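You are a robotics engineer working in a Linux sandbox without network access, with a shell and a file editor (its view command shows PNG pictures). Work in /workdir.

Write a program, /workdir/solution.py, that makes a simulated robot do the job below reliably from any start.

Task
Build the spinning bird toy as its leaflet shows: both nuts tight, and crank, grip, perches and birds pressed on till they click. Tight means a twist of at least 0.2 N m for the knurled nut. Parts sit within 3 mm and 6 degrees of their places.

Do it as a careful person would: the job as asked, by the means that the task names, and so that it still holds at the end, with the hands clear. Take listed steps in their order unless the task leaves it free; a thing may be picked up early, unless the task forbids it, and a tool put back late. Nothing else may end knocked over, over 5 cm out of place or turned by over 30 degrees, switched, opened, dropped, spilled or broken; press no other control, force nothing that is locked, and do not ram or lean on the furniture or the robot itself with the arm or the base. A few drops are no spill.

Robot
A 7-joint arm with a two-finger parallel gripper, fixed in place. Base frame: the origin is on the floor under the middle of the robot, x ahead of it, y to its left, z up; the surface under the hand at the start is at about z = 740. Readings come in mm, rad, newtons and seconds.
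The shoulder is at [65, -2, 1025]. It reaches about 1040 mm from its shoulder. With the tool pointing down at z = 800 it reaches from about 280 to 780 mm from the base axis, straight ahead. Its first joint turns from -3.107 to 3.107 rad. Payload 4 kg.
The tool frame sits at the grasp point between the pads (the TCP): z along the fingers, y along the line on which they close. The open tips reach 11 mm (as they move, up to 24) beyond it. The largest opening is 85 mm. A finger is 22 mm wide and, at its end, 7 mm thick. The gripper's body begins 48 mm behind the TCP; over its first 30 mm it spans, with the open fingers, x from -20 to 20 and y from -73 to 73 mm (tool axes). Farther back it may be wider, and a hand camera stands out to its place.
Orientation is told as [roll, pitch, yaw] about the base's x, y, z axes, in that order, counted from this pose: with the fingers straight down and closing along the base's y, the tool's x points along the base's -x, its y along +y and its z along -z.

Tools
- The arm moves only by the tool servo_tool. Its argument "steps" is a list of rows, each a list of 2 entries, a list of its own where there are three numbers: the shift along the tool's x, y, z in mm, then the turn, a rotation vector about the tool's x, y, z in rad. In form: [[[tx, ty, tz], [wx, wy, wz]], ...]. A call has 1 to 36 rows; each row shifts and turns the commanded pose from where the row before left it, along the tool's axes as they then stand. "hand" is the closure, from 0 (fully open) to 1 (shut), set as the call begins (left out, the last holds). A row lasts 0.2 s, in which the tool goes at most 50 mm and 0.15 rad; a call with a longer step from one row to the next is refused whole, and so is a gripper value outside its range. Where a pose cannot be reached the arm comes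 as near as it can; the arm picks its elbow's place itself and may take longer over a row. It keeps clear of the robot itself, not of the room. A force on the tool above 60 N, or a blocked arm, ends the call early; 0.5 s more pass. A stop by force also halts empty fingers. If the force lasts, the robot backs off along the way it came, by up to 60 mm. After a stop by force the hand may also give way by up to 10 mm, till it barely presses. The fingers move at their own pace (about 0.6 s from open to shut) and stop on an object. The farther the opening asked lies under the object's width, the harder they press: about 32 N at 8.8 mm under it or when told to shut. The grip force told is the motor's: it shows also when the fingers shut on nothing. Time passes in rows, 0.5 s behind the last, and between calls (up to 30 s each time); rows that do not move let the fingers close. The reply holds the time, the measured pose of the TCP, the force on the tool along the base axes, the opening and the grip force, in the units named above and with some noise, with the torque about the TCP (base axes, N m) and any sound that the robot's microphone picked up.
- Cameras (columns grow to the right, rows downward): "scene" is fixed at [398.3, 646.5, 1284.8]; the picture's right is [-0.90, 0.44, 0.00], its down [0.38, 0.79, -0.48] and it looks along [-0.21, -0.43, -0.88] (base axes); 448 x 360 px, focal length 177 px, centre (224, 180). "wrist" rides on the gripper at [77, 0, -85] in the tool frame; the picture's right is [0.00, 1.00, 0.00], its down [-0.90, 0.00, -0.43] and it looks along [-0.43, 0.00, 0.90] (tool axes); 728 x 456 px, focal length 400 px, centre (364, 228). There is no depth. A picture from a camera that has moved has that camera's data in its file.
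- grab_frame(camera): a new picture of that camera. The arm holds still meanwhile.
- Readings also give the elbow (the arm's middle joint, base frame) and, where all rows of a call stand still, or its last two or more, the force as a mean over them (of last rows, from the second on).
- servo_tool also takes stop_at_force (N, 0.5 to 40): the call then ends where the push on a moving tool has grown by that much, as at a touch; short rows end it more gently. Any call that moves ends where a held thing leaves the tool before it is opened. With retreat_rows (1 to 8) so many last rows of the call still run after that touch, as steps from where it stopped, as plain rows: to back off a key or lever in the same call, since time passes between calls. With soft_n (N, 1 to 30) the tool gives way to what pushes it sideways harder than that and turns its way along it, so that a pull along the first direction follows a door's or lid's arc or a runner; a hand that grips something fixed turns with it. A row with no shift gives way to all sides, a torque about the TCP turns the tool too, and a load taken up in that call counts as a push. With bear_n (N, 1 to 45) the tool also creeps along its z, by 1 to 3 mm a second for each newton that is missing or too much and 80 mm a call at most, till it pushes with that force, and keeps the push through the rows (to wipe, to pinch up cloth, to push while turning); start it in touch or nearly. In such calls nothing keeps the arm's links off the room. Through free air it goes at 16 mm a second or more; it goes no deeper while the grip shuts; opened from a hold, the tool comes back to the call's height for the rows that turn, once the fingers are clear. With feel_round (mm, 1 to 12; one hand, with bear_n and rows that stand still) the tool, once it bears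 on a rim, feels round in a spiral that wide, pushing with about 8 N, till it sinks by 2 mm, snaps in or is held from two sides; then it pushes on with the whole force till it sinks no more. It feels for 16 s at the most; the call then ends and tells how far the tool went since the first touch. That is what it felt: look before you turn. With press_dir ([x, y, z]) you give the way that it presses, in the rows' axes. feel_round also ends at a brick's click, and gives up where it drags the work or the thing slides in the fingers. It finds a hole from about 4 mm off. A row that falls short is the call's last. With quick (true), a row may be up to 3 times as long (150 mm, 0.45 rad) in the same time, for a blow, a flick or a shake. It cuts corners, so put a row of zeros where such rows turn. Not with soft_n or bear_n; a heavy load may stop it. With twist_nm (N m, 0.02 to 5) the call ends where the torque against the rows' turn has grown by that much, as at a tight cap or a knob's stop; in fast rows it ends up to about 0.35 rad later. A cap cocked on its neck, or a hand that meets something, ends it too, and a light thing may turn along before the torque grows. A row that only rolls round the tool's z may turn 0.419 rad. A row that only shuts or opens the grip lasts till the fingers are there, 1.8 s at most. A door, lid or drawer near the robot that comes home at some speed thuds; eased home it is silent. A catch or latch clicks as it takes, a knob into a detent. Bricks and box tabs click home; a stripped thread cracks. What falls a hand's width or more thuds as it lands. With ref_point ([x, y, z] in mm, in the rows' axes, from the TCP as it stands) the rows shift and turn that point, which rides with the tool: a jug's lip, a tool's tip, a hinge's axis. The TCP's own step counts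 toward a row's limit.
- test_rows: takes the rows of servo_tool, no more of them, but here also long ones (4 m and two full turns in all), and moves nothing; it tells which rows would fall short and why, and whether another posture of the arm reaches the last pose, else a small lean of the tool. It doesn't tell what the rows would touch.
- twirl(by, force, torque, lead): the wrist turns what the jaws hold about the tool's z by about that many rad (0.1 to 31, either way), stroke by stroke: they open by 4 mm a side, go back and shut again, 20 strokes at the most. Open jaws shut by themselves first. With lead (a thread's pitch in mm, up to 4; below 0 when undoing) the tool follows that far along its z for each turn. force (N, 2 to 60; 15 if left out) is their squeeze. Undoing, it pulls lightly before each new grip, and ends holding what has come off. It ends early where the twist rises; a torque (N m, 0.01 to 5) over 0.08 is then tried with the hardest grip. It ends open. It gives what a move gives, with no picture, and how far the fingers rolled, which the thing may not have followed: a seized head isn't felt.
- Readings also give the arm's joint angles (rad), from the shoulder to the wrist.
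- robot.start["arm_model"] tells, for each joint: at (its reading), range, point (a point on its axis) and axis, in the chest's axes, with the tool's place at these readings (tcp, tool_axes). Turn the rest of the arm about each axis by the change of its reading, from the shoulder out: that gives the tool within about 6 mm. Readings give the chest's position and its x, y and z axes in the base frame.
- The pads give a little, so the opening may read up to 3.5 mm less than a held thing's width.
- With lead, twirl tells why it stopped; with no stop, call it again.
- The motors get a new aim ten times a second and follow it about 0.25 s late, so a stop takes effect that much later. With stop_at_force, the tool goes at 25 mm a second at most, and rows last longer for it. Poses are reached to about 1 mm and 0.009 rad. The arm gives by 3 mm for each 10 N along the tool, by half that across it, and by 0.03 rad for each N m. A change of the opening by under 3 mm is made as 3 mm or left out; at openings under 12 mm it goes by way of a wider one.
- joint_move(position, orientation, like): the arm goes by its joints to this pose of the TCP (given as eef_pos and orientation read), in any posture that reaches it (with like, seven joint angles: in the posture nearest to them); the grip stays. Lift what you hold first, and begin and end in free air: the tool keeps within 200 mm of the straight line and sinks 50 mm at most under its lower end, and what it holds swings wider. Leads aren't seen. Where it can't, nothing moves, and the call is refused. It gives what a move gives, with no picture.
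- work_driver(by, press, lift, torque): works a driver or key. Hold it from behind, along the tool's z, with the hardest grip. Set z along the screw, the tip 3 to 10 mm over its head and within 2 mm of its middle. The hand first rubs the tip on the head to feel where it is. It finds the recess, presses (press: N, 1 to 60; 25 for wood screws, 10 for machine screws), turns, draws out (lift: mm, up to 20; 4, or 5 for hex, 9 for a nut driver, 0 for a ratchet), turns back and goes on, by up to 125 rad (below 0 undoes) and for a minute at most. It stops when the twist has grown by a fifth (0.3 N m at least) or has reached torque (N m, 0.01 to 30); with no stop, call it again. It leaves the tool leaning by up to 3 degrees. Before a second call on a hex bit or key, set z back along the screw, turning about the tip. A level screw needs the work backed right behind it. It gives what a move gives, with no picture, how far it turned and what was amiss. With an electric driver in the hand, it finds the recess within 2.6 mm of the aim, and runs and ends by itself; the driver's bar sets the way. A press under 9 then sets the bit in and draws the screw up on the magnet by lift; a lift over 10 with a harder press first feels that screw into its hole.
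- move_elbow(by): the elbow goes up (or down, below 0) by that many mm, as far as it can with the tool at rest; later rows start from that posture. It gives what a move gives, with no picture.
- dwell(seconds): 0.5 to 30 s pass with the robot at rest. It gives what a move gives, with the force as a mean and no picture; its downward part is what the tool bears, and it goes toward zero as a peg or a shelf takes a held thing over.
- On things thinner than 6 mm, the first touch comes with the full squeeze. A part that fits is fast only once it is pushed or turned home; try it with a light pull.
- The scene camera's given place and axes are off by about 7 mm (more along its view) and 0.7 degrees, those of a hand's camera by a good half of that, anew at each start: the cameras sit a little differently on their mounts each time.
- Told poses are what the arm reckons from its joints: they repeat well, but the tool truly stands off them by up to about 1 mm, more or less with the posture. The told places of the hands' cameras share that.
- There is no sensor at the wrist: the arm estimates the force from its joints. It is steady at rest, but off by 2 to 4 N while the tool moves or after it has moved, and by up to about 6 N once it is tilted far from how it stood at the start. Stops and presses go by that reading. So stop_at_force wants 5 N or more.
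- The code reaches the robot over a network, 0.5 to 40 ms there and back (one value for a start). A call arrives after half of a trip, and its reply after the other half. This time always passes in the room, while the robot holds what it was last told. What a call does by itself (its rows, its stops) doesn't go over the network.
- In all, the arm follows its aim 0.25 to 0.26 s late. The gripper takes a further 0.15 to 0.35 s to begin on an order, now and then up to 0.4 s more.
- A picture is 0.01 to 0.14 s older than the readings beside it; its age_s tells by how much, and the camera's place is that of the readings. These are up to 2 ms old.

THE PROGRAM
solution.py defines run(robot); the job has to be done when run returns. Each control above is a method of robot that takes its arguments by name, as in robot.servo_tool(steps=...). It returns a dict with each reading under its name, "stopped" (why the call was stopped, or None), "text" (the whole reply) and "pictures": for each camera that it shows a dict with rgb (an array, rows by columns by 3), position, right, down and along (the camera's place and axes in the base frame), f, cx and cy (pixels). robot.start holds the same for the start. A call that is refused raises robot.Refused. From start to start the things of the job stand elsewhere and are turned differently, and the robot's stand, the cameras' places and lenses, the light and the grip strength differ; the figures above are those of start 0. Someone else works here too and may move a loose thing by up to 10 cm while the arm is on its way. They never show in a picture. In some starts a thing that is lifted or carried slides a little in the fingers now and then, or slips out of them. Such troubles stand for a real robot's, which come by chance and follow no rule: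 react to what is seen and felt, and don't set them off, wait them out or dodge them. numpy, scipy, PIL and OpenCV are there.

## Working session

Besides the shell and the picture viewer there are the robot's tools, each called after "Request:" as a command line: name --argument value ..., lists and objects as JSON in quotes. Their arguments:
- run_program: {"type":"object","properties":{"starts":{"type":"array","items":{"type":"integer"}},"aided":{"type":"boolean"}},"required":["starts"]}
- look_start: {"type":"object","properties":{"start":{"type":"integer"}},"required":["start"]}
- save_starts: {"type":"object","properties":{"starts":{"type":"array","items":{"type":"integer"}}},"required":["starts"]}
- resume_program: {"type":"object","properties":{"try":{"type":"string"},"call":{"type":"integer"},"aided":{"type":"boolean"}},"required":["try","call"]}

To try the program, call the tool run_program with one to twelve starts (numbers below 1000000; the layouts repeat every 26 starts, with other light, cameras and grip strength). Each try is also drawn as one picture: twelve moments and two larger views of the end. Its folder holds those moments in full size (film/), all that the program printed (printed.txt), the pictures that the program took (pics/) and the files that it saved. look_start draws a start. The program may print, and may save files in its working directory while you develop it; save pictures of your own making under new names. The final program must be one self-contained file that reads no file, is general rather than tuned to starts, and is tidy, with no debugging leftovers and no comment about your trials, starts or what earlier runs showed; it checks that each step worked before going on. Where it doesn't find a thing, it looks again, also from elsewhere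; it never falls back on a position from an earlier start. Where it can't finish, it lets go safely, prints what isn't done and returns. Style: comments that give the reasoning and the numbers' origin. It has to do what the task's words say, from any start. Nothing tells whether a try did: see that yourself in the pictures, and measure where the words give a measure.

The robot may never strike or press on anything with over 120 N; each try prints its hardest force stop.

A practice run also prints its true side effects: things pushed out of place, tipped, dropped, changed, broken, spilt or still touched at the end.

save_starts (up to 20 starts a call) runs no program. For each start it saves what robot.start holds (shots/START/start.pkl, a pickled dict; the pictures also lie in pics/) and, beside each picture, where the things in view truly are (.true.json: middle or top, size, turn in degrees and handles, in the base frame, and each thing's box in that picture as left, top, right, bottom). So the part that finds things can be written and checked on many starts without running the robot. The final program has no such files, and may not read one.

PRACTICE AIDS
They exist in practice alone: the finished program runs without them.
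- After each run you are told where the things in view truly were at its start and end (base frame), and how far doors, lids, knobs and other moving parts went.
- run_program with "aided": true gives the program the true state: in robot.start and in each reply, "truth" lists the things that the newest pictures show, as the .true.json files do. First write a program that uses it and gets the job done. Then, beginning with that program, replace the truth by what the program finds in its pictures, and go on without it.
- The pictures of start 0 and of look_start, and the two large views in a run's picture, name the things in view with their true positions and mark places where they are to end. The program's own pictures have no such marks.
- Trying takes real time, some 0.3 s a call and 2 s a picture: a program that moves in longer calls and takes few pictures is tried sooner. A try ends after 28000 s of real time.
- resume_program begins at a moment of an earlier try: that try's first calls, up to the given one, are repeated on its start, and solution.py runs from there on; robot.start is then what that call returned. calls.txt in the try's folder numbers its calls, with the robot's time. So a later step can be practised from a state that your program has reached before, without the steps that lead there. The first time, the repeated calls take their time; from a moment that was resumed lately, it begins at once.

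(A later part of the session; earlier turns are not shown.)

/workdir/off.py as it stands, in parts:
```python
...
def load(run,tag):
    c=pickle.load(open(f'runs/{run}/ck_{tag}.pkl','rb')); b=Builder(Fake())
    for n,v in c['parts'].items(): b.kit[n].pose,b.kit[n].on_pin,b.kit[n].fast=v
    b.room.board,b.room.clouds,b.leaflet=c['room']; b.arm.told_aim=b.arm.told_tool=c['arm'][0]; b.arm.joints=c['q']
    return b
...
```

Request:
run_program --starts '[349,330,331,332,333,334,335,336,337,338,347,350]'

```text
start 349: the program ran to its end; ended at 1308 s after 655 calls; force stops 0; side effects: none; picture: runs/030_start349/film.png
truly, at the start (base frame, mm): toy base middle [513.0, 417.0, 778.0], turned 168.0 degrees; green gear middle [232.0, 432.0, 768.0], turned 168.0 degrees; red gear middle [330.0, 762.0, 763.0], turned 68.0 degrees; yellow gear middle [206.0, 646.0, 768.0], turned 85.0 degrees; blue gear middle [294.0, 568.0, 768.0], turned -44.0 degrees; gear bridge middle [395.0, 291.0, 761.0], turned -47.0 degrees; knurled nut middle [438.0, 671.0, 747.0], turned 83.0 degrees; knurled nut middle [331.0, 483.0, 757.0], turned 10.0 degrees; green crank middle [399.0, 155.0, 754.0], turned -122.0 degrees; crank grip middle [748.0, 48.0, 758.0], turned 93.0 degrees; red perch middle [681.0, 272.0, 805.0], turned -47.0 degrees; red bird middle [546.0, 46.0, 759.0], turned 46.0 degrees; yellow perch middle [627.0, 221.0, 787.0], turned -47.0 degrees; yellow bird middle [762.0, 215.0, 759.0], turned -88.0 degrees; blue perch middle [588.0, -20.0, 757.0], turned -6.0 degrees; blue bird middle [720.0, 101.0, 759.0], turned 150.0 degrees
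truly, at the end (base frame, mm): toy base middle [513.0, 417.0, 778.0], turned 168.0 degrees; green gear middle [589.0, 401.0, 790.0], turned 121.0 degrees; red gear middle [533.0, 412.0, 790.0], turned 32.0 degrees; yellow gear middle [485.0, 423.0, 790.0], turned -11.0 degrees; blue gear middle [438.0, 433.0, 790.0], turned -116.0 degrees; gear bridge middle [512.0, 417.0, 789.0], turned 168.0 degrees; knurled nut middle [389.0, 443.0, 800.0], turned 83.0 degrees; knurled nut middle [636.0, 391.0, 800.0], turned 17.0 degrees; green crank middle [598.0, 410.0, 815.0], turned 46.0 degrees; crank grip middle [608.0, 421.0, 832.0], turned 93.0 degrees; red perch middle [533.0, 412.0, 854.0], turned -48.0 degrees; red bird middle [536.0, 415.0, 915.0], turned -148.0 degrees; yellow perch middle [485.0, 423.0, 837.0], turned -61.0 degrees; yellow bird middle [483.0, 420.0, 880.0], turned 49.0 degrees; blue perch middle [438.0, 433.0, 819.0], turned 122.0 degrees; blue bird middle [435.0, 430.0, 845.0], turned 48.0 degrees
The toy is built: both nuts are tight and every push fit has clicked.

start 330: the program ran to its end; ended at 1336 s after 694 calls; force stops 0; side effects: none; picture: runs/030_start330/film.png
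truly, at the start (base frame, mm): toy base middle [457.0, 344.0, 778.0], turned 141.0 degrees; green gear middle [428.0, 554.0, 768.0], turned -44.0 degrees; red gear middle [252.0, 376.0, 768.0], turned -36.0 degrees; yellow gear middle [277.0, 495.0, 768.0], turned 157.0 degrees; blue gear middle [107.0, 484.0, 768.0], turned 35.0 degrees; gear bridge middle [418.0, 209.0, 761.0], turned -46.0 degrees; knurled nut middle [175.0, 591.0, 752.0], turned 48.0 degrees; green crank middle [816.0, 48.0, 758.0], turned 90.0 degrees; crank grip middle [672.0, 258.0, 758.0], turned 148.0 degrees; red perch middle [704.0, 191.0, 805.0], turned -46.0 degrees; red bird middle [732.0, -54.0, 759.0], turned 148.0 degrees; yellow perch middle [649.0, 139.0, 787.0], turned -46.0 degrees; yellow bird middle [622.0, -95.0, 759.0], turned -107.0 degrees; blue perch middle [473.0, 63.0, 757.0], turned 40.0 degrees; blue bird middle [846.0, 127.0, 758.0], turned 71.0 degrees; grey work board middle [479.0, 268.0, 751.0], turned -46.0 degrees
truly, at the end (base frame, mm): toy base middle [457.0, 344.0, 778.0], turned 141.0 degrees; green gear middle [517.0, 296.0, 790.0], turned -59.0 degrees; red gear middle [473.0, 331.0, 790.0], turned -114.0 degrees; gear bridge middle [457.0, 344.0, 789.0], turned 141.0 degrees; knurled nut middle [555.0, 266.0, 800.0], turned -32.0 degrees; green crank middle [529.0, 301.0, 815.0], turned 23.0 degrees; crank grip middle [543.0, 307.0, 832.0], turned -71.0 degrees; red perch middle [473.0, 331.0, 854.0], turned -12.0 degrees; red bird middle [470.0, 329.0, 915.0], turned 36.0 degrees; yellow bird middle [433.0, 358.0, 880.0], turned 51.0 degrees; blue bird middle [394.0, 389.0, 845.0], turned 51.0 degrees; grey work board middle [479.0, 268.0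, 751.0], turned -46.0 degrees; bird toy leaflet middle [717.0, 514.0, 873.0], turned -44.0 degrees
The toy is built: both nuts are tight and every push fit has clicked.

start 331: the program ran to its end; ended at 1414 s after 838 calls; force stops 0; side effects: none; picture: runs/030_start331/film.png
truly, at the start (base frame, mm): toy base middle [622.0, 266.0, 776.0], turned -99.0 degrees; green gear middle [168.0, 469.0, 768.0], turned -128.0 degrees; red gear middle [285.0, 384.0, 768.0], turned -57.0 degrees; yellow gear middle [537.0, 436.0, 768.0], turned 104.0 degrees; blue gear middle [282.0, 504.0, 768.0], turned -27.0 degrees; gear bridge middle [451.0, 177.0, 761.0], turned -44.0 degrees; knurled nut middle [298.0, 593.0, 757.0], turned -64.0 degrees; knurled nut middle [498.0, 494.0, 749.0], turned 23.0 degrees; green crank middle [629.0, -6.0, 758.0], turned -30.0 degrees; red perch middle [737.0, 172.0, 805.0], turned -44.0 degrees; yellow perch middle [685.0, 118.0, 787.0], turned -44.0 degrees; grey work board middle [509.0, 238.0, 751.0], turned -44.0 degrees
truly, at the end (base frame, mm): toy base middle [532.0, 278.0, 778.0], turned -39.0 degrees; green gear middle [471.0, 328.0, 790.0], turned -173.0 degrees; red gear middle [516.0, 292.0, 790.0], turned -144.0 degrees; gear bridge middle [532.0, 278.0, 789.0], turned -40.0 degrees; knurled nut middle [435.0, 358.0, 800.0], turned -176.0 degrees; green crank middle [482.0, 336.0, 815.0], turned 35.0 degrees; crank grip middle [494.0, 344.0, 832.0], turned -26.0 degrees; red perch middle [516.0, 292.0, 854.0], turned -44.0 degrees; red bird middle [513.0, 290.0, 915.0], turned 35.0 degrees; yellow bird middle [550.0, 260.0, 880.0], turned 20.0 degrees; grey work board middle [509.0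, 238.0, 751.0], turned -44.0 degrees; bird toy leaflet middle [784.0, 483.0, 873.0], turned -47.0 degrees
truly, parts that move: laundry light switch turns from -7 (shut) to 7 (open) degrees: 7 at the start, 7 to 7 on the way, 7 at the end
Setback: the arm stopped short (stopped in row 14: the held thing left the tool; the commanded pose is now the measured one).
Setback: the yellow bird has slipped out.
The toy is built: both nuts are tight and every push fit has clicked.

start 332: the program ran to its end; ended at 1383 s after 741 calls; force stops 0; side effects: none; picture: runs/030_start332/film.png
truly, at the start (base frame, mm): toy base middle [403.0, 375.0, 778.0], turned -55.0 degrees; green gear middle [44.0, 564.0, 768.0], turned -22.0 degrees; yellow gear middle [316.0, 575.0, 768.0], turned 91.0 degrees; gear bridge middle [337.0, 280.0, 761.0], turned -45.0 degrees; knurled nut middle [375.0, 614.0, 747.0], turned -151.0 degrees; knurled nut middle [426.0, 505.0, 757.0], turned -22.0 degrees; green crank middle [710.0, 145.0, 758.0], turned 164.0 degrees; crank grip middle [691.0, 314.0, 748.0], turned 168.0 degrees; red perch middle [623.0, 269.0, 805.0], turned -45.0 degrees; red bird middle [766.0, 188.0, 759.0], turned -27.0 degrees; yellow perch middle [570.0, 216.0, 787.0], turned -45.0 degrees; yellow bird middle [499.0, 210.0, 759.0], turned 52.0 degrees; blue perch middle [536.0, 420.0, 757.0], turned 93.0 degrees; blue bird middle [593.0, 62.0, 759.0], turned 76.0 degrees; grey work board middle [397.0, 340.0, 751.0], turned -45.0 degrees
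truly, at the end (base frame, mm): toy base middle [403.0, 375.0, 778.0], turned -55.0 degrees; green gear middle [358.0, 439.0, 790.0], turned -79.0 degrees; red gear middle [391.0, 392.0, 790.0], turned 19.0 degrees; gear bridge middle [403.0, 375.0, 789.0], turned -55.0 degrees; knurled nut middle [330.0, 478.0, 800.0], turned -58.0 degrees; green crank middle [352.0, 427.0, 815.0], turned -117.0 degrees; red perch middle [391.0, 392.0, 854.0], turned 8.0 degrees; red bird middle [388.0, 389.0, 915.0], turned 50.0 degrees; yellow bird middle [422.0, 354.0, 880.0], turned -145.0 degrees; grey work board middle [397.0, 340.0, 751.0], turned -45.0 degrees; bird toy leaflet middle [646.0, 603.0, 873.0], turned -41.0 degrees
truly, parts that move: laundry light switch turns from -7 (shut) to 7 (open) degrees: 7 at the start, 7 to 7 on the way, 7 at the end
Setback: the blue bird has slipped out.
The toy is built: both nuts are tight and every push fit has clicked.

start 333: the program ran to its end; ended at 1252 s after 669 calls; force stops 0; side effects: none; picture: runs/030_start333/film.png
truly, at the start (base frame, mm): toy base middle [499.0, 377.0, 778.0], turned 150.0 degrees; green gear middle [246.0, 480.0, 768.0], turned -110.0 degrees; red gear middle [522.0, 540.0, 766.0], turned 135.0 degrees; yellow gear middle [231.0, 618.0, 768.0], turned -29.0 degrees; blue gear middle [383.0, 706.0, 763.0], turned 87.0 degrees; gear bridge middle [425.0, 268.0, 761.0], turned -45.0 degrees; green crank middle [450.0, 153.0, 758.0], turned 3.0 degrees; red perch middle [711.0, 256.0, 805.0], turned -45.0 degrees; yellow perch middle [658.0, 203.0, 787.0], turned -45.0 degrees; yellow bird middle [734.0, -2.0, 759.0], turned -25.0 degrees; blue perch middle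 [669.0, 166.0, 757.0], turned 143.0 degrees; blue bird middle [402.0, 185.0, 759.0], turned 78.0 degrees; grey work board middle [485.0, 328.0, 751.0], turned -45.0 degrees
truly, at the end (base frame, mm): toy base middle [499.0, 377.0, 778.0], turned 150.0 degrees; green gear middle [567.0, 338.0, 790.0], turned -143.0 degrees; red gear middle [518.0, 367.0, 790.0], turned 136.0 degrees; yellow gear middle [475.0, 391.0, 790.0], turned -90.0 degrees; blue gear middle [433.0, 416.0, 790.0], turned 74.0 degrees; gear bridge middle [500.0, 377.0, 789.0], turned 150.0 degrees; knurled nut middle [390.0, 440.0, 800.0], turned 139.0 degrees; knurled nut middle [608.0, 314.0, 800.0], turned -97.0 degrees; green crank middle [554.0, 335.0, 815.0], turned -166.0 degrees; red perch middle [518.0, 367.0, 854.0], turned -51.0 degrees; red bird middle [515.0, 364.0, 915.0], turned 46.0 degrees; yellow perch middle [475.0, 391.0, 837.0], turned -64.0 degrees; yellow bird middle [472.0, 389.0, 880.0], turned 44.0 degrees; blue bird middle [430.0, 413.0, 845.0], turned 43.0 degrees; grey work board middle [485.0, 328.0, 751.0], turned -45.0 degrees; bird toy leaflet middle [734.0, 592.0, 873.0], turned -44.0 degrees
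Setback: the fingers missed the yellow gear.
The toy is built: both nuts are tight and every push fit has clicked.

start 334: the program ran to its end; ended at 1224 s after 648 calls; force stops 0; side effects: none; picture: runs/030_start334/film.png
truly, at the start (base frame, mm): toy base middle [577.0, -144.0, 776.0], turned -158.0 degrees; green gear middle [629.0, 223.0, 768.0], turned -160.0 degrees; red gear middle [352.0, 15.0, 768.0], turned 13.0 degrees; yellow gear middle [465.0, 117.0, 768.0], turned -177.0 degrees; blue gear middle [344.0, 150.0, 768.0], turned 1.0 degrees; gear bridge middle [386.0, -190.0, 761.0], turned -90.0 degrees; knurled nut middle [443.0, 4.0, 757.0], turned 40.0 degrees; knurled nut middle [606.0, 79.0, 757.0], turned -40.0 degrees; green crank middle [296.0, -149.0, 754.0], turned 143.0 degrees; crank grip middle [342.0, -352.0, 758.0], turned 169.0 degrees; red perch middle [581.0, -400.0, 805.0], turned -90.0 degrees; red bird middle [553.0, -473.0, 759.0], turned -95.0 degrees; yellow perch middle [506.0, -400.0, 787.0], turned -90.0 degrees; yellow bird middle [588.0, -280.0, 759.0], turned -7.0 degrees; blue perch middle [532.0, -569.0, 757.0], turned 165.0 degrees; blue bird middle [349.0, -552.0, 759.0], turned 35.0 degrees
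truly, at the end (base frame, mm): toy base middle [577.0, -144.0, 776.0], turned -158.0 degrees; green gear middle [650.0, -115.0, 787.0], turned 158.0 degrees; red gear middle [597.0, -136.0, 788.0], turned 7.0 degrees; yellow gear middle [552.0, -154.0, 789.0], turned 171.0 degrees; blue gear middle [507.0, -172.0, 790.0], turned 8.0 degrees; gear bridge middle [578.0, -144.0, 787.0], turned -158.0 degrees; knurled nut middle [461.0, -191.0, 800.0], turned 0.0 degrees; green crank middle [638.0, -113.0, 812.0], turned 172.0 degrees; crank grip middle [624.0, -111.0, 829.0], turned -112.0 degrees; red perch middle [598.0, -136.0, 852.0], turned -34.0 degrees; red bird middle [596.0, -135.0, 913.0], turned -8.0 degrees; yellow perch middle [553.0, -154.0, 835.0], turned -61.0 degrees; yellow bird middle [558.0, -156.0, 879.0], turned 156.0 degrees; blue perch middle [508.0, -172.0, 819.0], turned -127.0 degrees; blue bird middle [512.0, -174.0, 845.0], turned 156.0 degrees; grey work board middle [471.0, -190.0, 751.0], turned -90.0 degrees
Setback: the arm stopped short (stopped in row 10: the held thing left the tool; the commanded pose is now the measured one).
The toy is built: both nuts are tight and every push fit has clicked.

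start 335: the program ran to its end; ended at 1294 s after 685 calls; force stops 0; side effects: none; picture: runs/030_start335/film.png
truly, at the start (base frame, mm): toy base middle [533.0, 334.0, 778.0], turned -45.0 degrees; green gear middle [135.0, 478.0, 768.0], turned -156.0 degrees; red gear middle [317.0, 473.0, 768.0], turned 100.0 degrees; yellow gear middle [406.0, 665.0, 764.0], turned -156.0 degrees; blue gear middle [478.0, 586.0, 764.0], turned -140.0 degrees; gear bridge middle [441.0, 242.0, 761.0], turned -45.0 degrees; knurled nut middle [315.0, 634.0, 757.0], turned 57.0 degrees; knurled nut middle [330.0, 571.0, 757.0], turned -82.0 degrees; green crank middle [615.0, 40.0, 758.0], turned 164.0 degrees; crank grip middle [698.0, 125.0, 758.0], turned 116.0 degrees; red perch middle [727.0, 232.0, 805.0], turned -45.0 degrees; red bird middle [702.0, 314.0, 759.0], turned 51.0 degrees; yellow perch middle [674.0, 179.0, 787.0], turned -45.0 degrees; yellow bird middle [656.0, 375.0, 758.0], turned -34.0 degrees; blue perch middle [776.0, 160.0, 757.0], turned 117.0 degrees; blue bird middle [533.0, 42.0, 759.0], turned 47.0 degrees
truly, at the end (base frame, mm): toy base middle [533.0, 334.0, 778.0], turned -45.0 degrees; green gear middle [477.0, 389.0, 790.0], turned -155.0 degrees; red gear middle [518.0, 349.0, 790.0], turned 0.0 degrees; yellow gear middle [552.0, 314.0, 790.0], turned -135.0 degrees; blue gear middle [587.0, 279.0, 790.0], turned -121.0 degrees; gear bridge middle [533.0, 334.0, 789.0], turned -45.0 degrees; knurled nut middle [622.0, 245.0, 800.0], turned -24.0 degrees; knurled nut middle [444.0, 423.0, 800.0], turned -145.0 degrees; green crank middle [486.0, 398.0, 815.0], turned 48.0 degrees; crank grip middle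 [496.0, 409.0, 832.0], turned 137.0 degrees; red perch middle [518.0, 349.0, 854.0], turned -36.0 degrees; red bird middle [521.0, 351.0, 915.0], turned -135.0 degrees; yellow perch middle [552.0, 314.0, 837.0], turned -16.0 degrees; yellow bird middle [556.0, 316.0, 880.0], turned -150.0 degrees; blue perch middle [587.0, 279.0, 819.0], turned -83.0 degrees; blue bird middle [591.0, 280.0, 845.0], turned -164.0 degrees
The toy is built: both nuts are tight and every push fit has clicked.

start 336: the program ran to its end; ended at 1290 s after 689 calls; force stops 0; side effects: none; picture: runs/030_start336/film.png
truly, at the start (base frame, mm): toy base middle [580.0, -112.0, 778.0], turned 77.0 degrees; green gear middle [367.0, 288.0, 768.0], turned 128.0 degrees; red gear middle [494.0, 218.0, 768.0], turned -168.0 degrees; yellow gear middle [497.0, 343.0, 768.0], turned -118.0 degrees; blue gear middle [662.0, 111.0, 763.0], turned 65.0 degrees; gear bridge middle [386.0, -77.0, 761.0], turned -89.0 degrees; knurled nut middle [341.0, 185.0, 757.0], turned -132.0 degrees; green crank middle [432.0, -198.0, 758.0], turned 92.0 degrees; crank grip middle [669.0, -381.0, 748.0], turned -62.0 degrees; red perch middle [584.0, -284.0, 805.0], turned -89.0 degrees; red bird middle [376.0, -387.0, 759.0], turned 43.0 degrees; yellow perch middle [509.0, -285.0, 787.0], turned -89.0 degrees; yellow bird middle [477.0, -453.0, 759.0], turned 79.0 degrees; blue perch middle [526.0, -460.0, 757.0], turned -39.0 degrees; blue bird middle [434.0, -98.0, 759.0], turned 66.0 degrees; grey work board middle [471.0, -76.0, 751.0], turned -89.0 degrees
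truly, at the end (base frame, mm): toy base middle [580.0, -112.0, 778.0], turned 77.0 degrees; green gear middle [563.0, -189.0, 790.0], turned 80.0 degrees; red gear middle [575.0, -133.0, 790.0], turned -118.0 degrees; yellow gear middle [586.0, -85.0, 790.0], turned -103.0 degrees; blue gear middle [597.0, -38.0, 790.0], turned 93.0 degrees; gear bridge middle [580.0, -112.0, 789.0], turned 77.0 degrees; knurled nut middle [607.0, 11.0, 800.0], turned -106.0 degrees; red perch middle [575.0, -133.0, 854.0], turned 122.0 degrees; red bird middle [571.0, -135.0, 915.0], turned 31.0 degrees; yellow perch middle [586.0, -85.0, 837.0], turned -68.0 degrees; yellow bird middle [582.0, -84.0, 880.0], turned -14.0 degrees; blue bird middle [593.0, -38.0, 845.0], turned 1.0 degrees; grey work board middle [471.0, -76.0, 751.0], turned -89.0 degrees; bird toy leaflet middle [842.0, -199.0, 873.0], turned -90.0 degrees
Setback: the blue perch is no longer where it was.
The toy is built: both nuts are tight and every push fit has clicked.

start 337: the program ran to its end; ended at 1419 s after 700 calls; force stops 0; side effects: none; picture: runs/030_start337/film.png
truly, at the start (base frame, mm): toy base middle [561.0, 360.0, 778.0], turned 90.0 degrees; green gear middle [382.0, 707.0, 764.0], turned 152.0 degrees; red gear middle [199.0, 419.0, 768.0], turned -158.0 degrees; yellow gear middle [274.0, 634.0, 768.0], turned -19.0 degrees; blue gear middle [200.0, 704.0, 765.0], turned -49.0 degrees; gear bridge middle [407.0, 280.0, 761.0], turned -45.0 degrees; knurled nut middle [370.0, 506.0, 757.0], turned 180.0 degrees; green crank middle [775.0, 236.0, 758.0], turned 130.0 degrees; crank grip middle [747.0, 76.0, 758.0], turned 94.0 degrees; red perch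 middle [694.0, 269.0, 805.0], turned -45.0 degrees; red bird middle [709.0, 11.0, 759.0], turned 166.0 degrees; yellow perch middle [641.0, 216.0, 787.0], turned -45.0 degrees; yellow bird middle [689.0, 115.0, 759.0], turned -62.0 degrees; blue perch middle [725.0, 178.0, 757.0], turned -26.0 degrees; blue bird middle [392.0, 192.0, 759.0], turned 48.0 degrees; grey work board middle [467.0, 340.0, 751.0], turned -45.0 degrees
truly, at the end (base frame, mm): toy base middle [561.0, 360.0, 778.0], turned 89.0 degrees; green gear middle [561.0, 282.0, 790.0], turned 132.0 degrees; red gear middle [561.0, 339.0, 790.0], turned -133.0 degrees; yellow gear middle [561.0, 388.0, 790.0], turned -32.0 degrees; blue gear middle [562.0, 437.0, 790.0], turned -14.0 degrees; gear bridge middle [562.0, 360.0, 789.0], turned 90.0 degrees; knurled nut middle [560.0, 234.0, 800.0], turned 115.0 degrees; knurled nut middle [562.0, 486.0, 800.0], turned -153.0 degrees; green crank middle [549.0, 276.0, 815.0], turned -152.0 degrees; crank grip middle [536.0, 269.0, 832.0], turned -136.0 degrees; red perch middle [561.0, 339.0, 854.0], turned 100.0 degrees; red bird middle [558.0, 336.0, 915.0], turned 45.0 degrees; yellow perch middle [561.0, 388.0, 837.0], turned 11.0 degrees; yellow bird middle [559.0, 385.0, 880.0], turned 44.0 degrees; blue perch middle [562.0, 437.0, 819.0], turned -45.0 degrees; blue bird middle [560.0, 433.0, 845.0], turned 59.0 degrees
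Setback: the arm stopped short (stopped in row 8: the held thing left the tool; the commanded pose is now the measured one).
The toy is built: both nuts are tight and every push fit has clicked.

start 338: the program ran to its end; ended at 1163 s after 631 calls; force stops 0; side effects: none; picture: runs/030_start338/film.png
truly, at the start (base frame, mm): toy base middle [590.0, 301.0, 778.0], turned -77.0 degrees; green gear middle [419.0, 562.0, 767.0], turned 93.0 degrees; red gear middle [507.0, 485.0, 765.0], turned 142.0 degrees; yellow gear middle [222.0, 412.0, 768.0], turned 48.0 degrees; blue gear middle [340.0, 305.0, 768.0], turned -156.0 degrees; gear bridge middle [478.0, 139.0, 761.0], turned -45.0 degrees; knurled nut middle [200.0, 482.0, 751.0], turned 72.0 degrees; knurled nut middle [255.0, 350.0, 757.0], turned -168.0 degrees; green crank middle [521.0, 23.0, 758.0], turned 95.0 degrees; red perch middle [764.0, 128.0, 805.0], turned -45.0 degrees; red bird middle [878.0, 53.0, 759.0], turned -11.0 degrees; yellow perch middle [711.0, 75.0, 787.0], turned -45.0 degrees; yellow bird middle [747.0, 204.0, 759.0], turned -11.0 degrees; blue bird middle [621.0, 24.0, 759.0], turned -36.0 degrees
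truly, at the end (base frame, mm): toy base middle [591.0, 300.0, 778.0], turned -78.0 degrees; green gear middle [575.0, 376.0, 790.0], turned 78.0 degrees; red gear middle [586.0, 321.0, 790.0], turned 118.0 degrees; yellow gear middle [597.0, 274.0, 790.0], turned -77.0 degrees; blue gear middle [607.0, 225.0, 790.0], turned -94.0 degrees; gear bridge middle [591.0, 300.0, 789.0], turned -78.0 degrees; knurled nut middle [564.0, 424.0, 800.0], turned -160.0 degrees; green crank middle [564.0, 384.0, 815.0], turned 147.0 degrees; crank grip middle [551.0, 392.0, 832.0], turned 151.0 degrees; red perch middle [586.0, 321.0, 854.0], turned 11.0 degrees; red bird middle [583.0, 318.0, 915.0], turned 43.0 degrees; yellow perch middle [597.0, 274.0, 837.0], turned -60.0 degrees; yellow bird middle [601.0, 274.0, 880.0], turned -168.0 degrees; blue bird middle [611.0, 227.0, 845.0], turned -153.0 degrees; grey work board middle [538.0, 199.0, 751.0], turned -45.0 degrees; bird toy leaflet middle [783.0, 445.0, 873.0], turned -49.0 degrees
The toy is built: both nuts are tight and every push fit has clicked.

start 347: the program ran to its end; ended at 1379 s after 757 calls; force stops 0; side effects: none; picture: runs/030_start347/film.png
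truly, at the start (base frame, mm): toy base middle [535.0, 337.0, 778.0], turned -45.0 degrees; green gear middle [133.0, 516.0, 768.0], turned -63.0 degrees; red gear middle [313.0, 398.0, 768.0], turned -142.0 degrees; yellow gear middle [274.0, 667.0, 768.0], turned -76.0 degrees; blue gear middle [306.0, 528.0, 768.0], turned -97.0 degrees; gear bridge middle [443.0, 245.0, 761.0], turned -45.0 degrees; knurled nut middle [426.0, 643.0, 747.0], turned -139.0 degrees; knurled nut middle [503.0, 498.0, 757.0], turned 56.0 degrees; green crank middle [741.0, 290.0, 758.0], turned -150.0 degrees; crank grip middle [377.0, 166.0, 752.0], turned -137.0 degrees; red perch middle [729.0, 234.0, 805.0], turned -45.0 degrees; red bird middle [902.0, 190.0, 749.0], turned -103.0 degrees; yellow perch middle [676.0, 181.0, 787.0], turned -45.0 degrees; yellow bird middle [785.0, 34.0, 759.0], turned 126.0 degrees; blue perch middle [684.0, 251.0, 757.0], turned -46.0 degrees; blue bird middle [743.0, -43.0, 759.0], turned -84.0 degrees
truly, at the end (base frame, mm): toy base middle [535.0, 336.0, 778.0], turned -45.0 degrees; green gear middle [479.0, 391.0, 790.0], turned -89.0 degrees; red gear middle [519.0, 351.0, 790.0], turned 121.0 degrees; gear bridge middle [534.0, 336.0, 789.0], turned -45.0 degrees; knurled nut middle [446.0, 425.0, 800.0], turned 41.0 degrees; green crank middle [488.0, 400.0, 815.0], turned 45.0 degrees; crank grip middle [499.0, 411.0, 832.0], turned 165.0 degrees; red perch middle [519.0, 351.0, 854.0], turned -87.0 degrees; red bird middle [522.0, 354.0, 915.0], turned -134.0 degrees; yellow bird middle [558.0, 319.0, 880.0], turned -144.0 degrees; blue bird middle [592.0, 283.0, 845.0], turned -165.0 degrees; grey work board middle [503.0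, 305.0, 751.0], turned -45.0 degrees; bird toy leaflet middle [732.0, 547.0, 873.0], turned -38.0 degrees
Setback: the blue gear is no longer where it was.
The toy is built: both nuts are tight and every push fit has clicked.

start 350: the program ran to its end; ended at 1236 s after 672 calls; force stops 0; side effects: none; picture: runs/030_start350/film.png
truly, at the start (base frame, mm): toy base middle [571.0, -221.0, 776.0], turned 41.0 degrees; green gear middle [353.0, 62.0, 768.0], turned -57.0 degrees; red gear middle [356.0, -66.0, 768.0], turned -34.0 degrees; yellow gear middle [556.0, 137.0, 768.0], turned -4.0 degrees; blue gear middle [517.0, -21.0, 768.0], turned 25.0 degrees; gear bridge middle [384.0, -275.0, 761.0], turned -90.0 degrees; knurled nut middle [610.0, 35.0, 757.0], turned 16.0 degrees; knurled nut middle [619.0, 98.0, 757.0], turned 32.0 degrees; green crank middle [314.0, -202.0, 758.0], turned 72.0 degrees; red perch middle [580.0, -484.0, 805.0], turned -90.0 degrees
truly, at the end (base frame, mm): toy base middle [571.0, -222.0, 776.0], turned 41.0 degrees; green gear middle [513.0, -274.0, 790.0], turned -95.0 degrees; red gear middle [556.0, -236.0, 789.0], turned -3.0 degrees; yellow gear middle [593.0, -204.0, 788.0], turned -17.0 degrees; blue gear middle [629.0, -171.0, 788.0], turned 52.0 degrees; gear bridge middle [572.0, -222.0, 787.0], turned 41.0 degrees; knurled nut middle [477.0, -305.0, 801.0], turned -51.0 degrees; knurled nut middle [667.0, -139.0, 796.0], turned -7.0 degrees; green crank middle [511.0, -261.0, 815.0], turned 101.0 degrees; crank grip middle [509.0, -246.0, 832.0], turned 41.0 degrees; red perch middle [558.0, -236.0, 853.0], turned -66.0 degrees; red bird middle [555.0, -235.0, 914.0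], turned -19.0 degrees; yellow perch middle [594.0, -204.0, 835.0], turned -69.0 degrees; yellow bird middle [591.0, -202.0, 878.0], turned -19.0 degrees; blue perch middle [630.0, -171.0, 816.0], turned 55.0 degrees; blue bird middle [627.0, -171.0, 842.0], turned -4.0 degrees
truly, parts that move: laundry light switch turns from -7 (shut) to 7 (open) degrees: 7 at the start, 7 to 7 on the way, 7 at the end
Setback: the arm stopped short (stopped in row 5: the held thing left the tool; the commanded pose is now the measured one).
The toy is built: both nuts are tight and every push fit has clicked.
```

```bash
cd /workdir && ls runs/030_start330/film | tail -5; python3 - <<'EOF'
import cv2,glob,numpy as np,os
S=[349,330,331,332,333,334,335,336,337,338,347,350]
ims=[]
for s in S:
    f=sorted(glob.glob(f'/workdir/runs/030_start{s}/pics/*_wrist.png'),key=lambda p:int(os.path.basename(p).split('_')[0]))[-1]
    im=cv2.resize(cv2.imread(f),(582,365)); cv2.putText(im,str(s),(5,22),0,0.8,(0,0,255),2); ims.append(im)
cv2.imwrite('/workdir/v/s.png',np.vstack([np.hstack(ims[i:i+3]) for i in range(0,12,3)]))
EOF
cmp solution.py runs/030_start330/solution.py && echo same
```

```text
07_397s.png
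08_579s.png
09_818s.png
10_1146s.png
11_1336s.png
same
```

View /workdir/v/s.png

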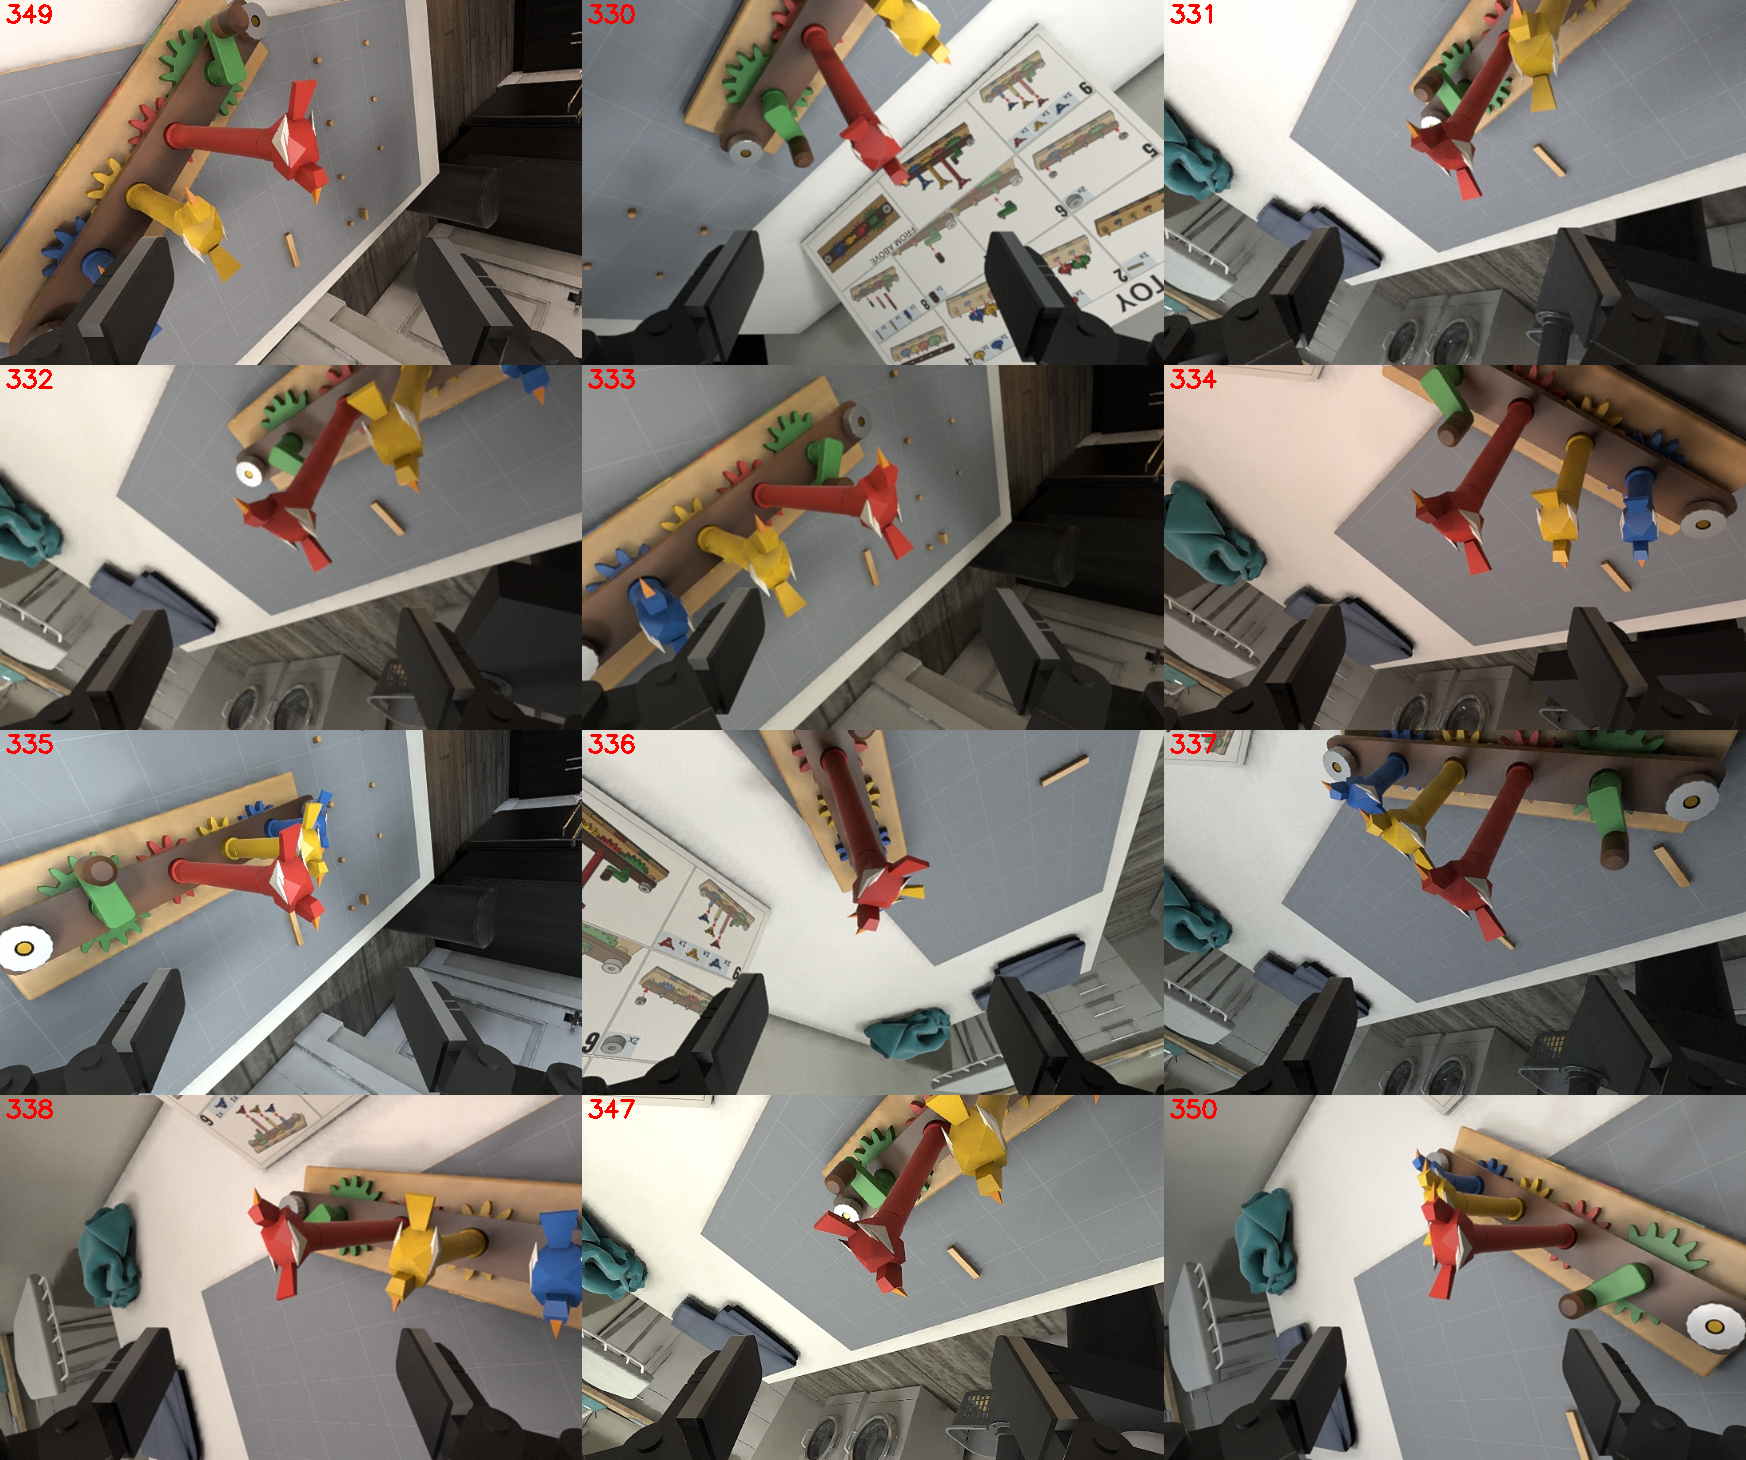

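View /workdir/runs/030_start331/film.png

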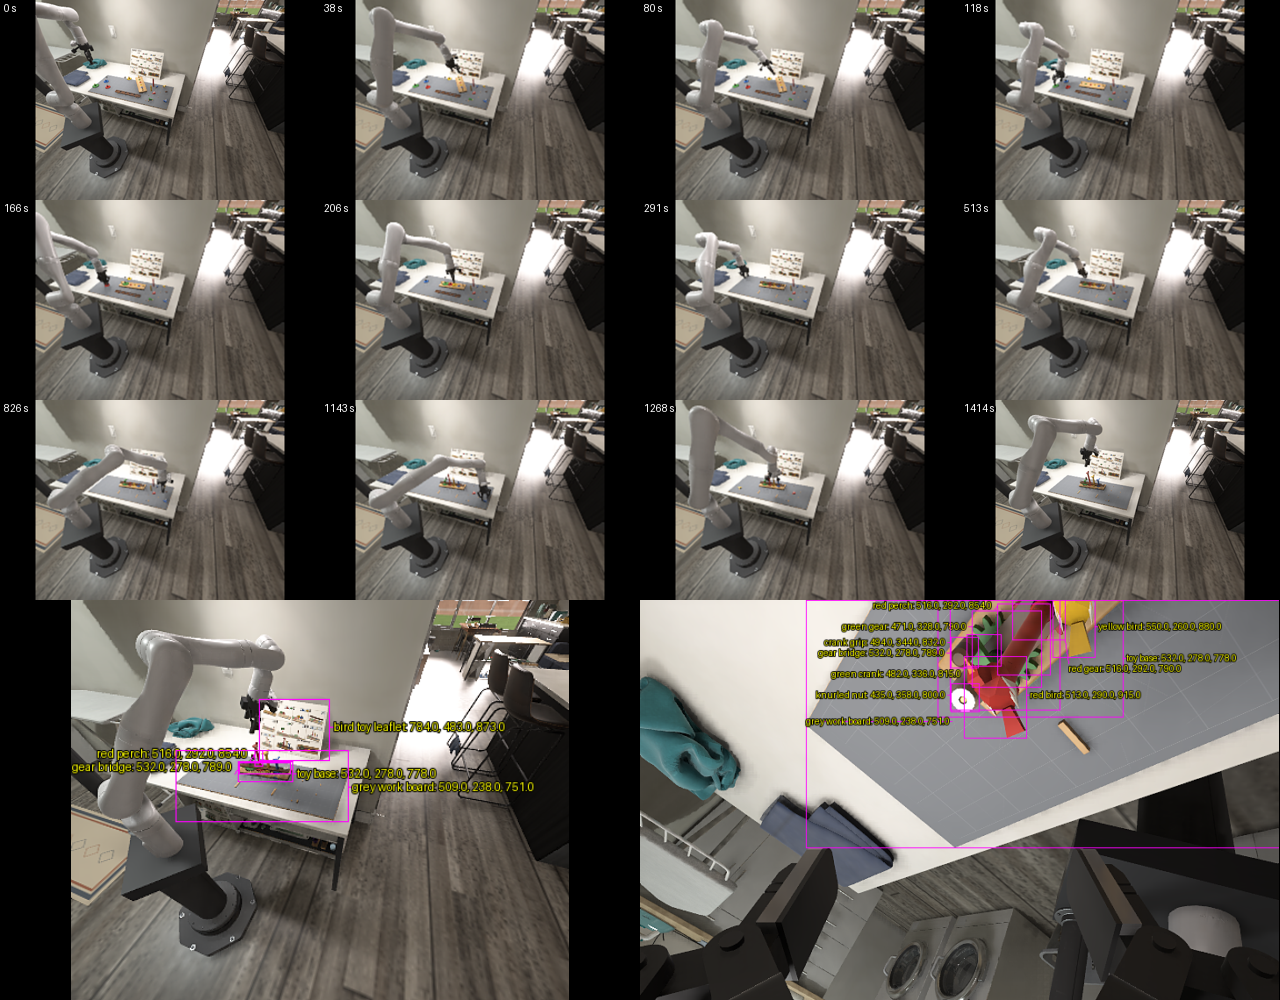

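```bash
cd /workdir && python3 - <<'EOF'
import cv2,glob,numpy as np,os,json
# the latest picture of each try that has the given end of the toy near its middle
T={330:[(380,405,815)],331:[(605,218,815)],332:[(460,295,815),(345,415,830)],333:[(541,332,830)],336:[(558,-210,815)],347:[(605,265,815)],338:[(613,195,815)],334:[(694,-97,797)]}
ims=[]
for s,pts in T.items():
    fs=sorted(glob.glob(f'runs/030_start{s}/pics/*_wrist.png'),key=lambda p:int(os.path.basename(p).split('_')[0]))
    for p in pts:
        for k,f in enumerate(fs[::-1]):
            j=json.load(open(f[:-3]+'json')); d=np.array(p)-j['position']; z=d@j['along']
            u,v=d@j['right']/z*j['f']+j['cx'],d@j['down']/z*j['f']+j['cy']
            if z>0 and 90<u<640 and 60<v<290 and k>0: break
        im=cv2.resize(cv2.imread(f),(582,365)); cv2.putText(im,f'{s} -{k}',(5,22),0,0.8,(0,0,255),2); ims.append(im)
cv2.imwrite('v/s.png',np.vstack([np.hstack(ims[i:i+3]) for i in range(0,9,3)]))
EOF
python3 lint.py; grep -nE "#DEV|pickle|open\(|truth|self\.log|start [0-9]|trial" solution.py | head; sed -n 1,32p solution.py; wc -l solution.py
```

```text
unread attrs set()
undefined set()
"""Builds the spinning bird toy in its leaflet's order.

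The hand camera surveys the work board and is calibrated on the toy's base. Each part is then
found by fitting its known shape to the edges seen, taken in a hold that also suits its place
on the toy (or first laid down so that there is one), checked in the fingers, and lowered onto
its pin by feel. Nuts are spun down till the torque is reached, and push fits are pressed till
they click. A step that fails its check is tried again after a new look.
"""

import copy
import functools
import itertools

import cv2
import numpy as np
from scipy.spatial import ConvexHull, cKDTree
from scipy.spatial.transform import Rotation

# ----------------------------------------------------------------------------------------------
# Poses: 4 x 4 matrices, mm and rad
# ----------------------------------------------------------------------------------------------

X, Y, Z = np.eye(3)
TURN = 2 * np.pi
DOWN = np.diag([-1.0, 1.0, -1.0])    # the tool's axes at the told orientation [0, 0, 0]
rad = np.radians


def pose(position=(0, 0, 0), axes=np.eye(3)):
    m = np.eye(4)
    m[:3, :3], m[:3, 3] = axes, position
    return m
2531 solution.py
```

View /workdir/v/s.png

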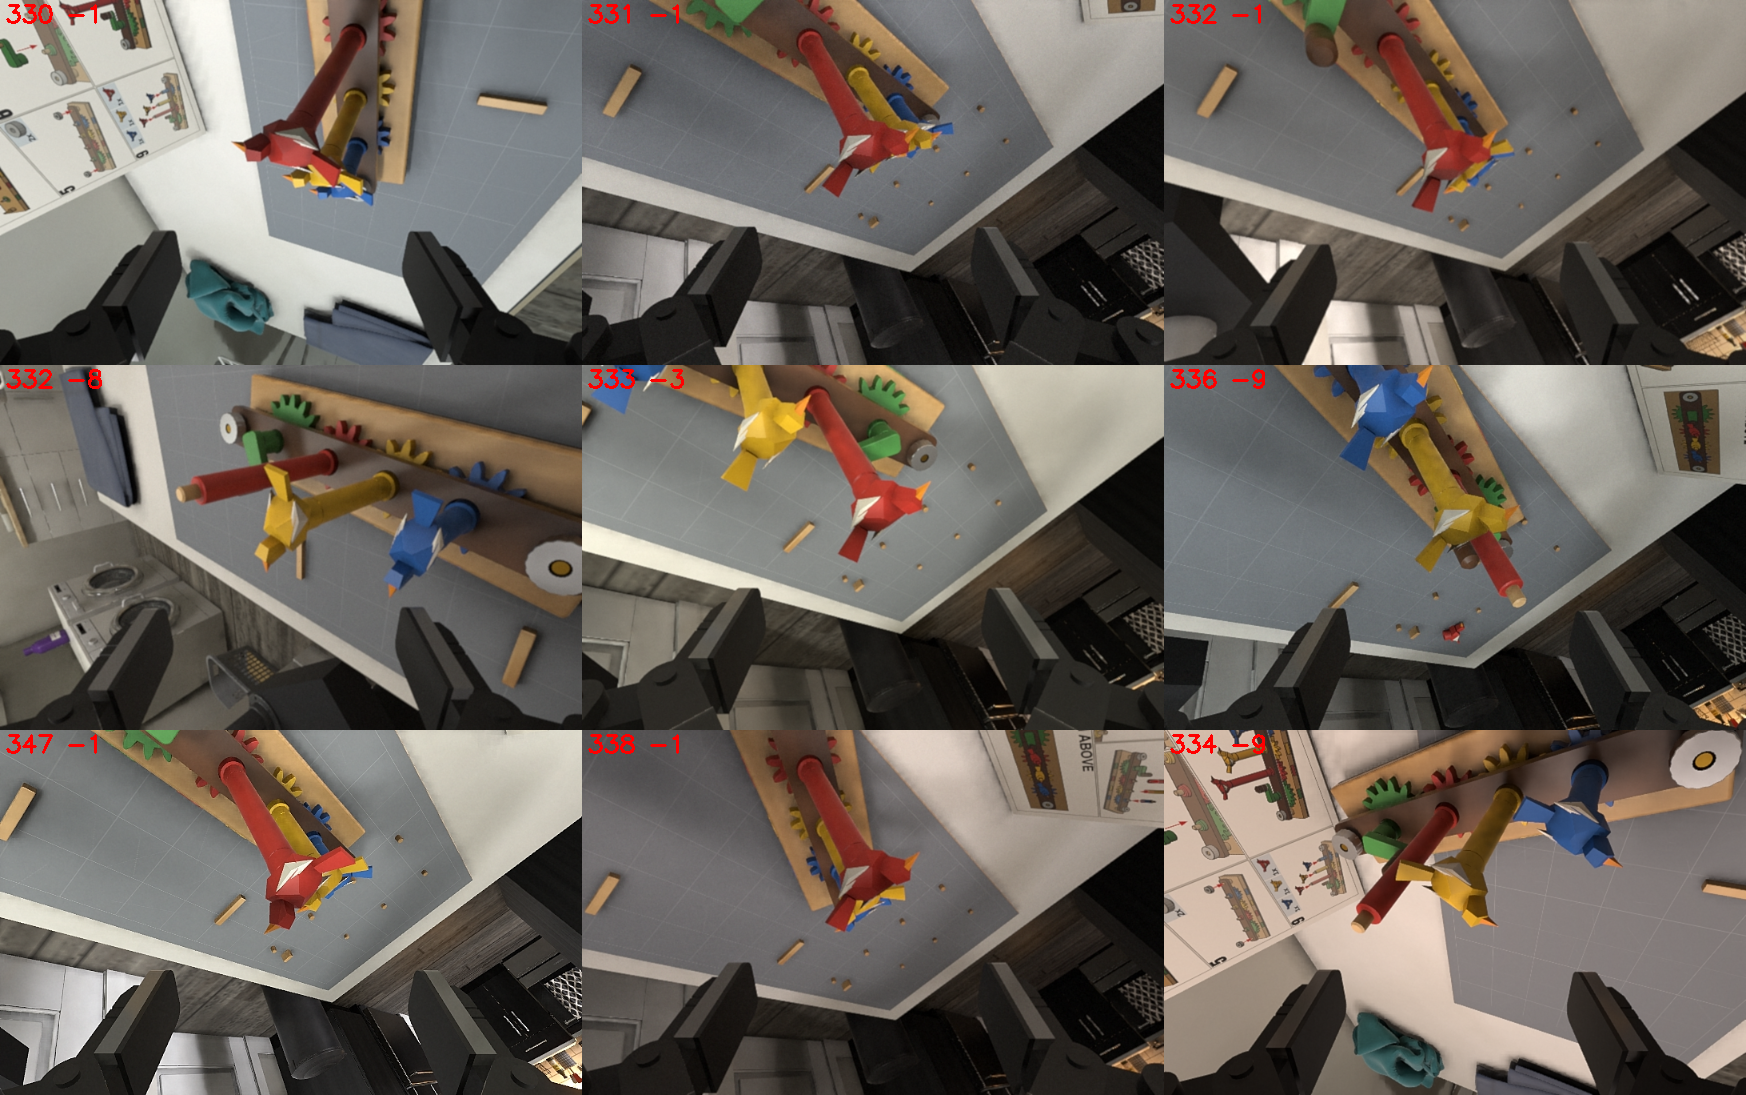

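```bash
cd /workdir && python3 - <<'EOF'
import cv2,glob,numpy as np,os,json
T={333:(541,332,832),330:(359,423,800),331:(629,198,800),338:(617,177,800),347:(624,247,800),336:(552,-235,800)}
rows=[]
for s,p in T.items():
    fs=sorted(glob.glob(f'runs/030_start{s}/pics/*_wrist.png'),key=lambda p:int(os.path.basename(p).split('_')[0]))
    row=[]
    for k,f in enumerate(fs[::-1]):
        j=json.load(open(f[:-3]+'json')); d=np.array(p)-j['position']; z=d@j['along']
        u,v=d@j['right']/z*j['f']+j['cx'],d@j['down']/z*j['f']+j['cy']
        if 0<z<330 and 20<u<708 and 20<v<400 and k>3:
            h=int(32*j['f']/z); im=cv2.resize(cv2.getRectSubPix(cv2.imread(f),(2*h,2*h),(u,v)),(170,170)); cv2.putText(im,f'{s} -{k}',(3,14),0,0.5,(0,0,255),1); row.append(im)
        if len(row)==9: break
    rows.append(np.hstack(row+[np.zeros((170,170,3),np.uint8)]*(9-len(row))))
cv2.imwrite('v/s.png',np.vstack(rows))
EOF
```

```text
(no output)
```

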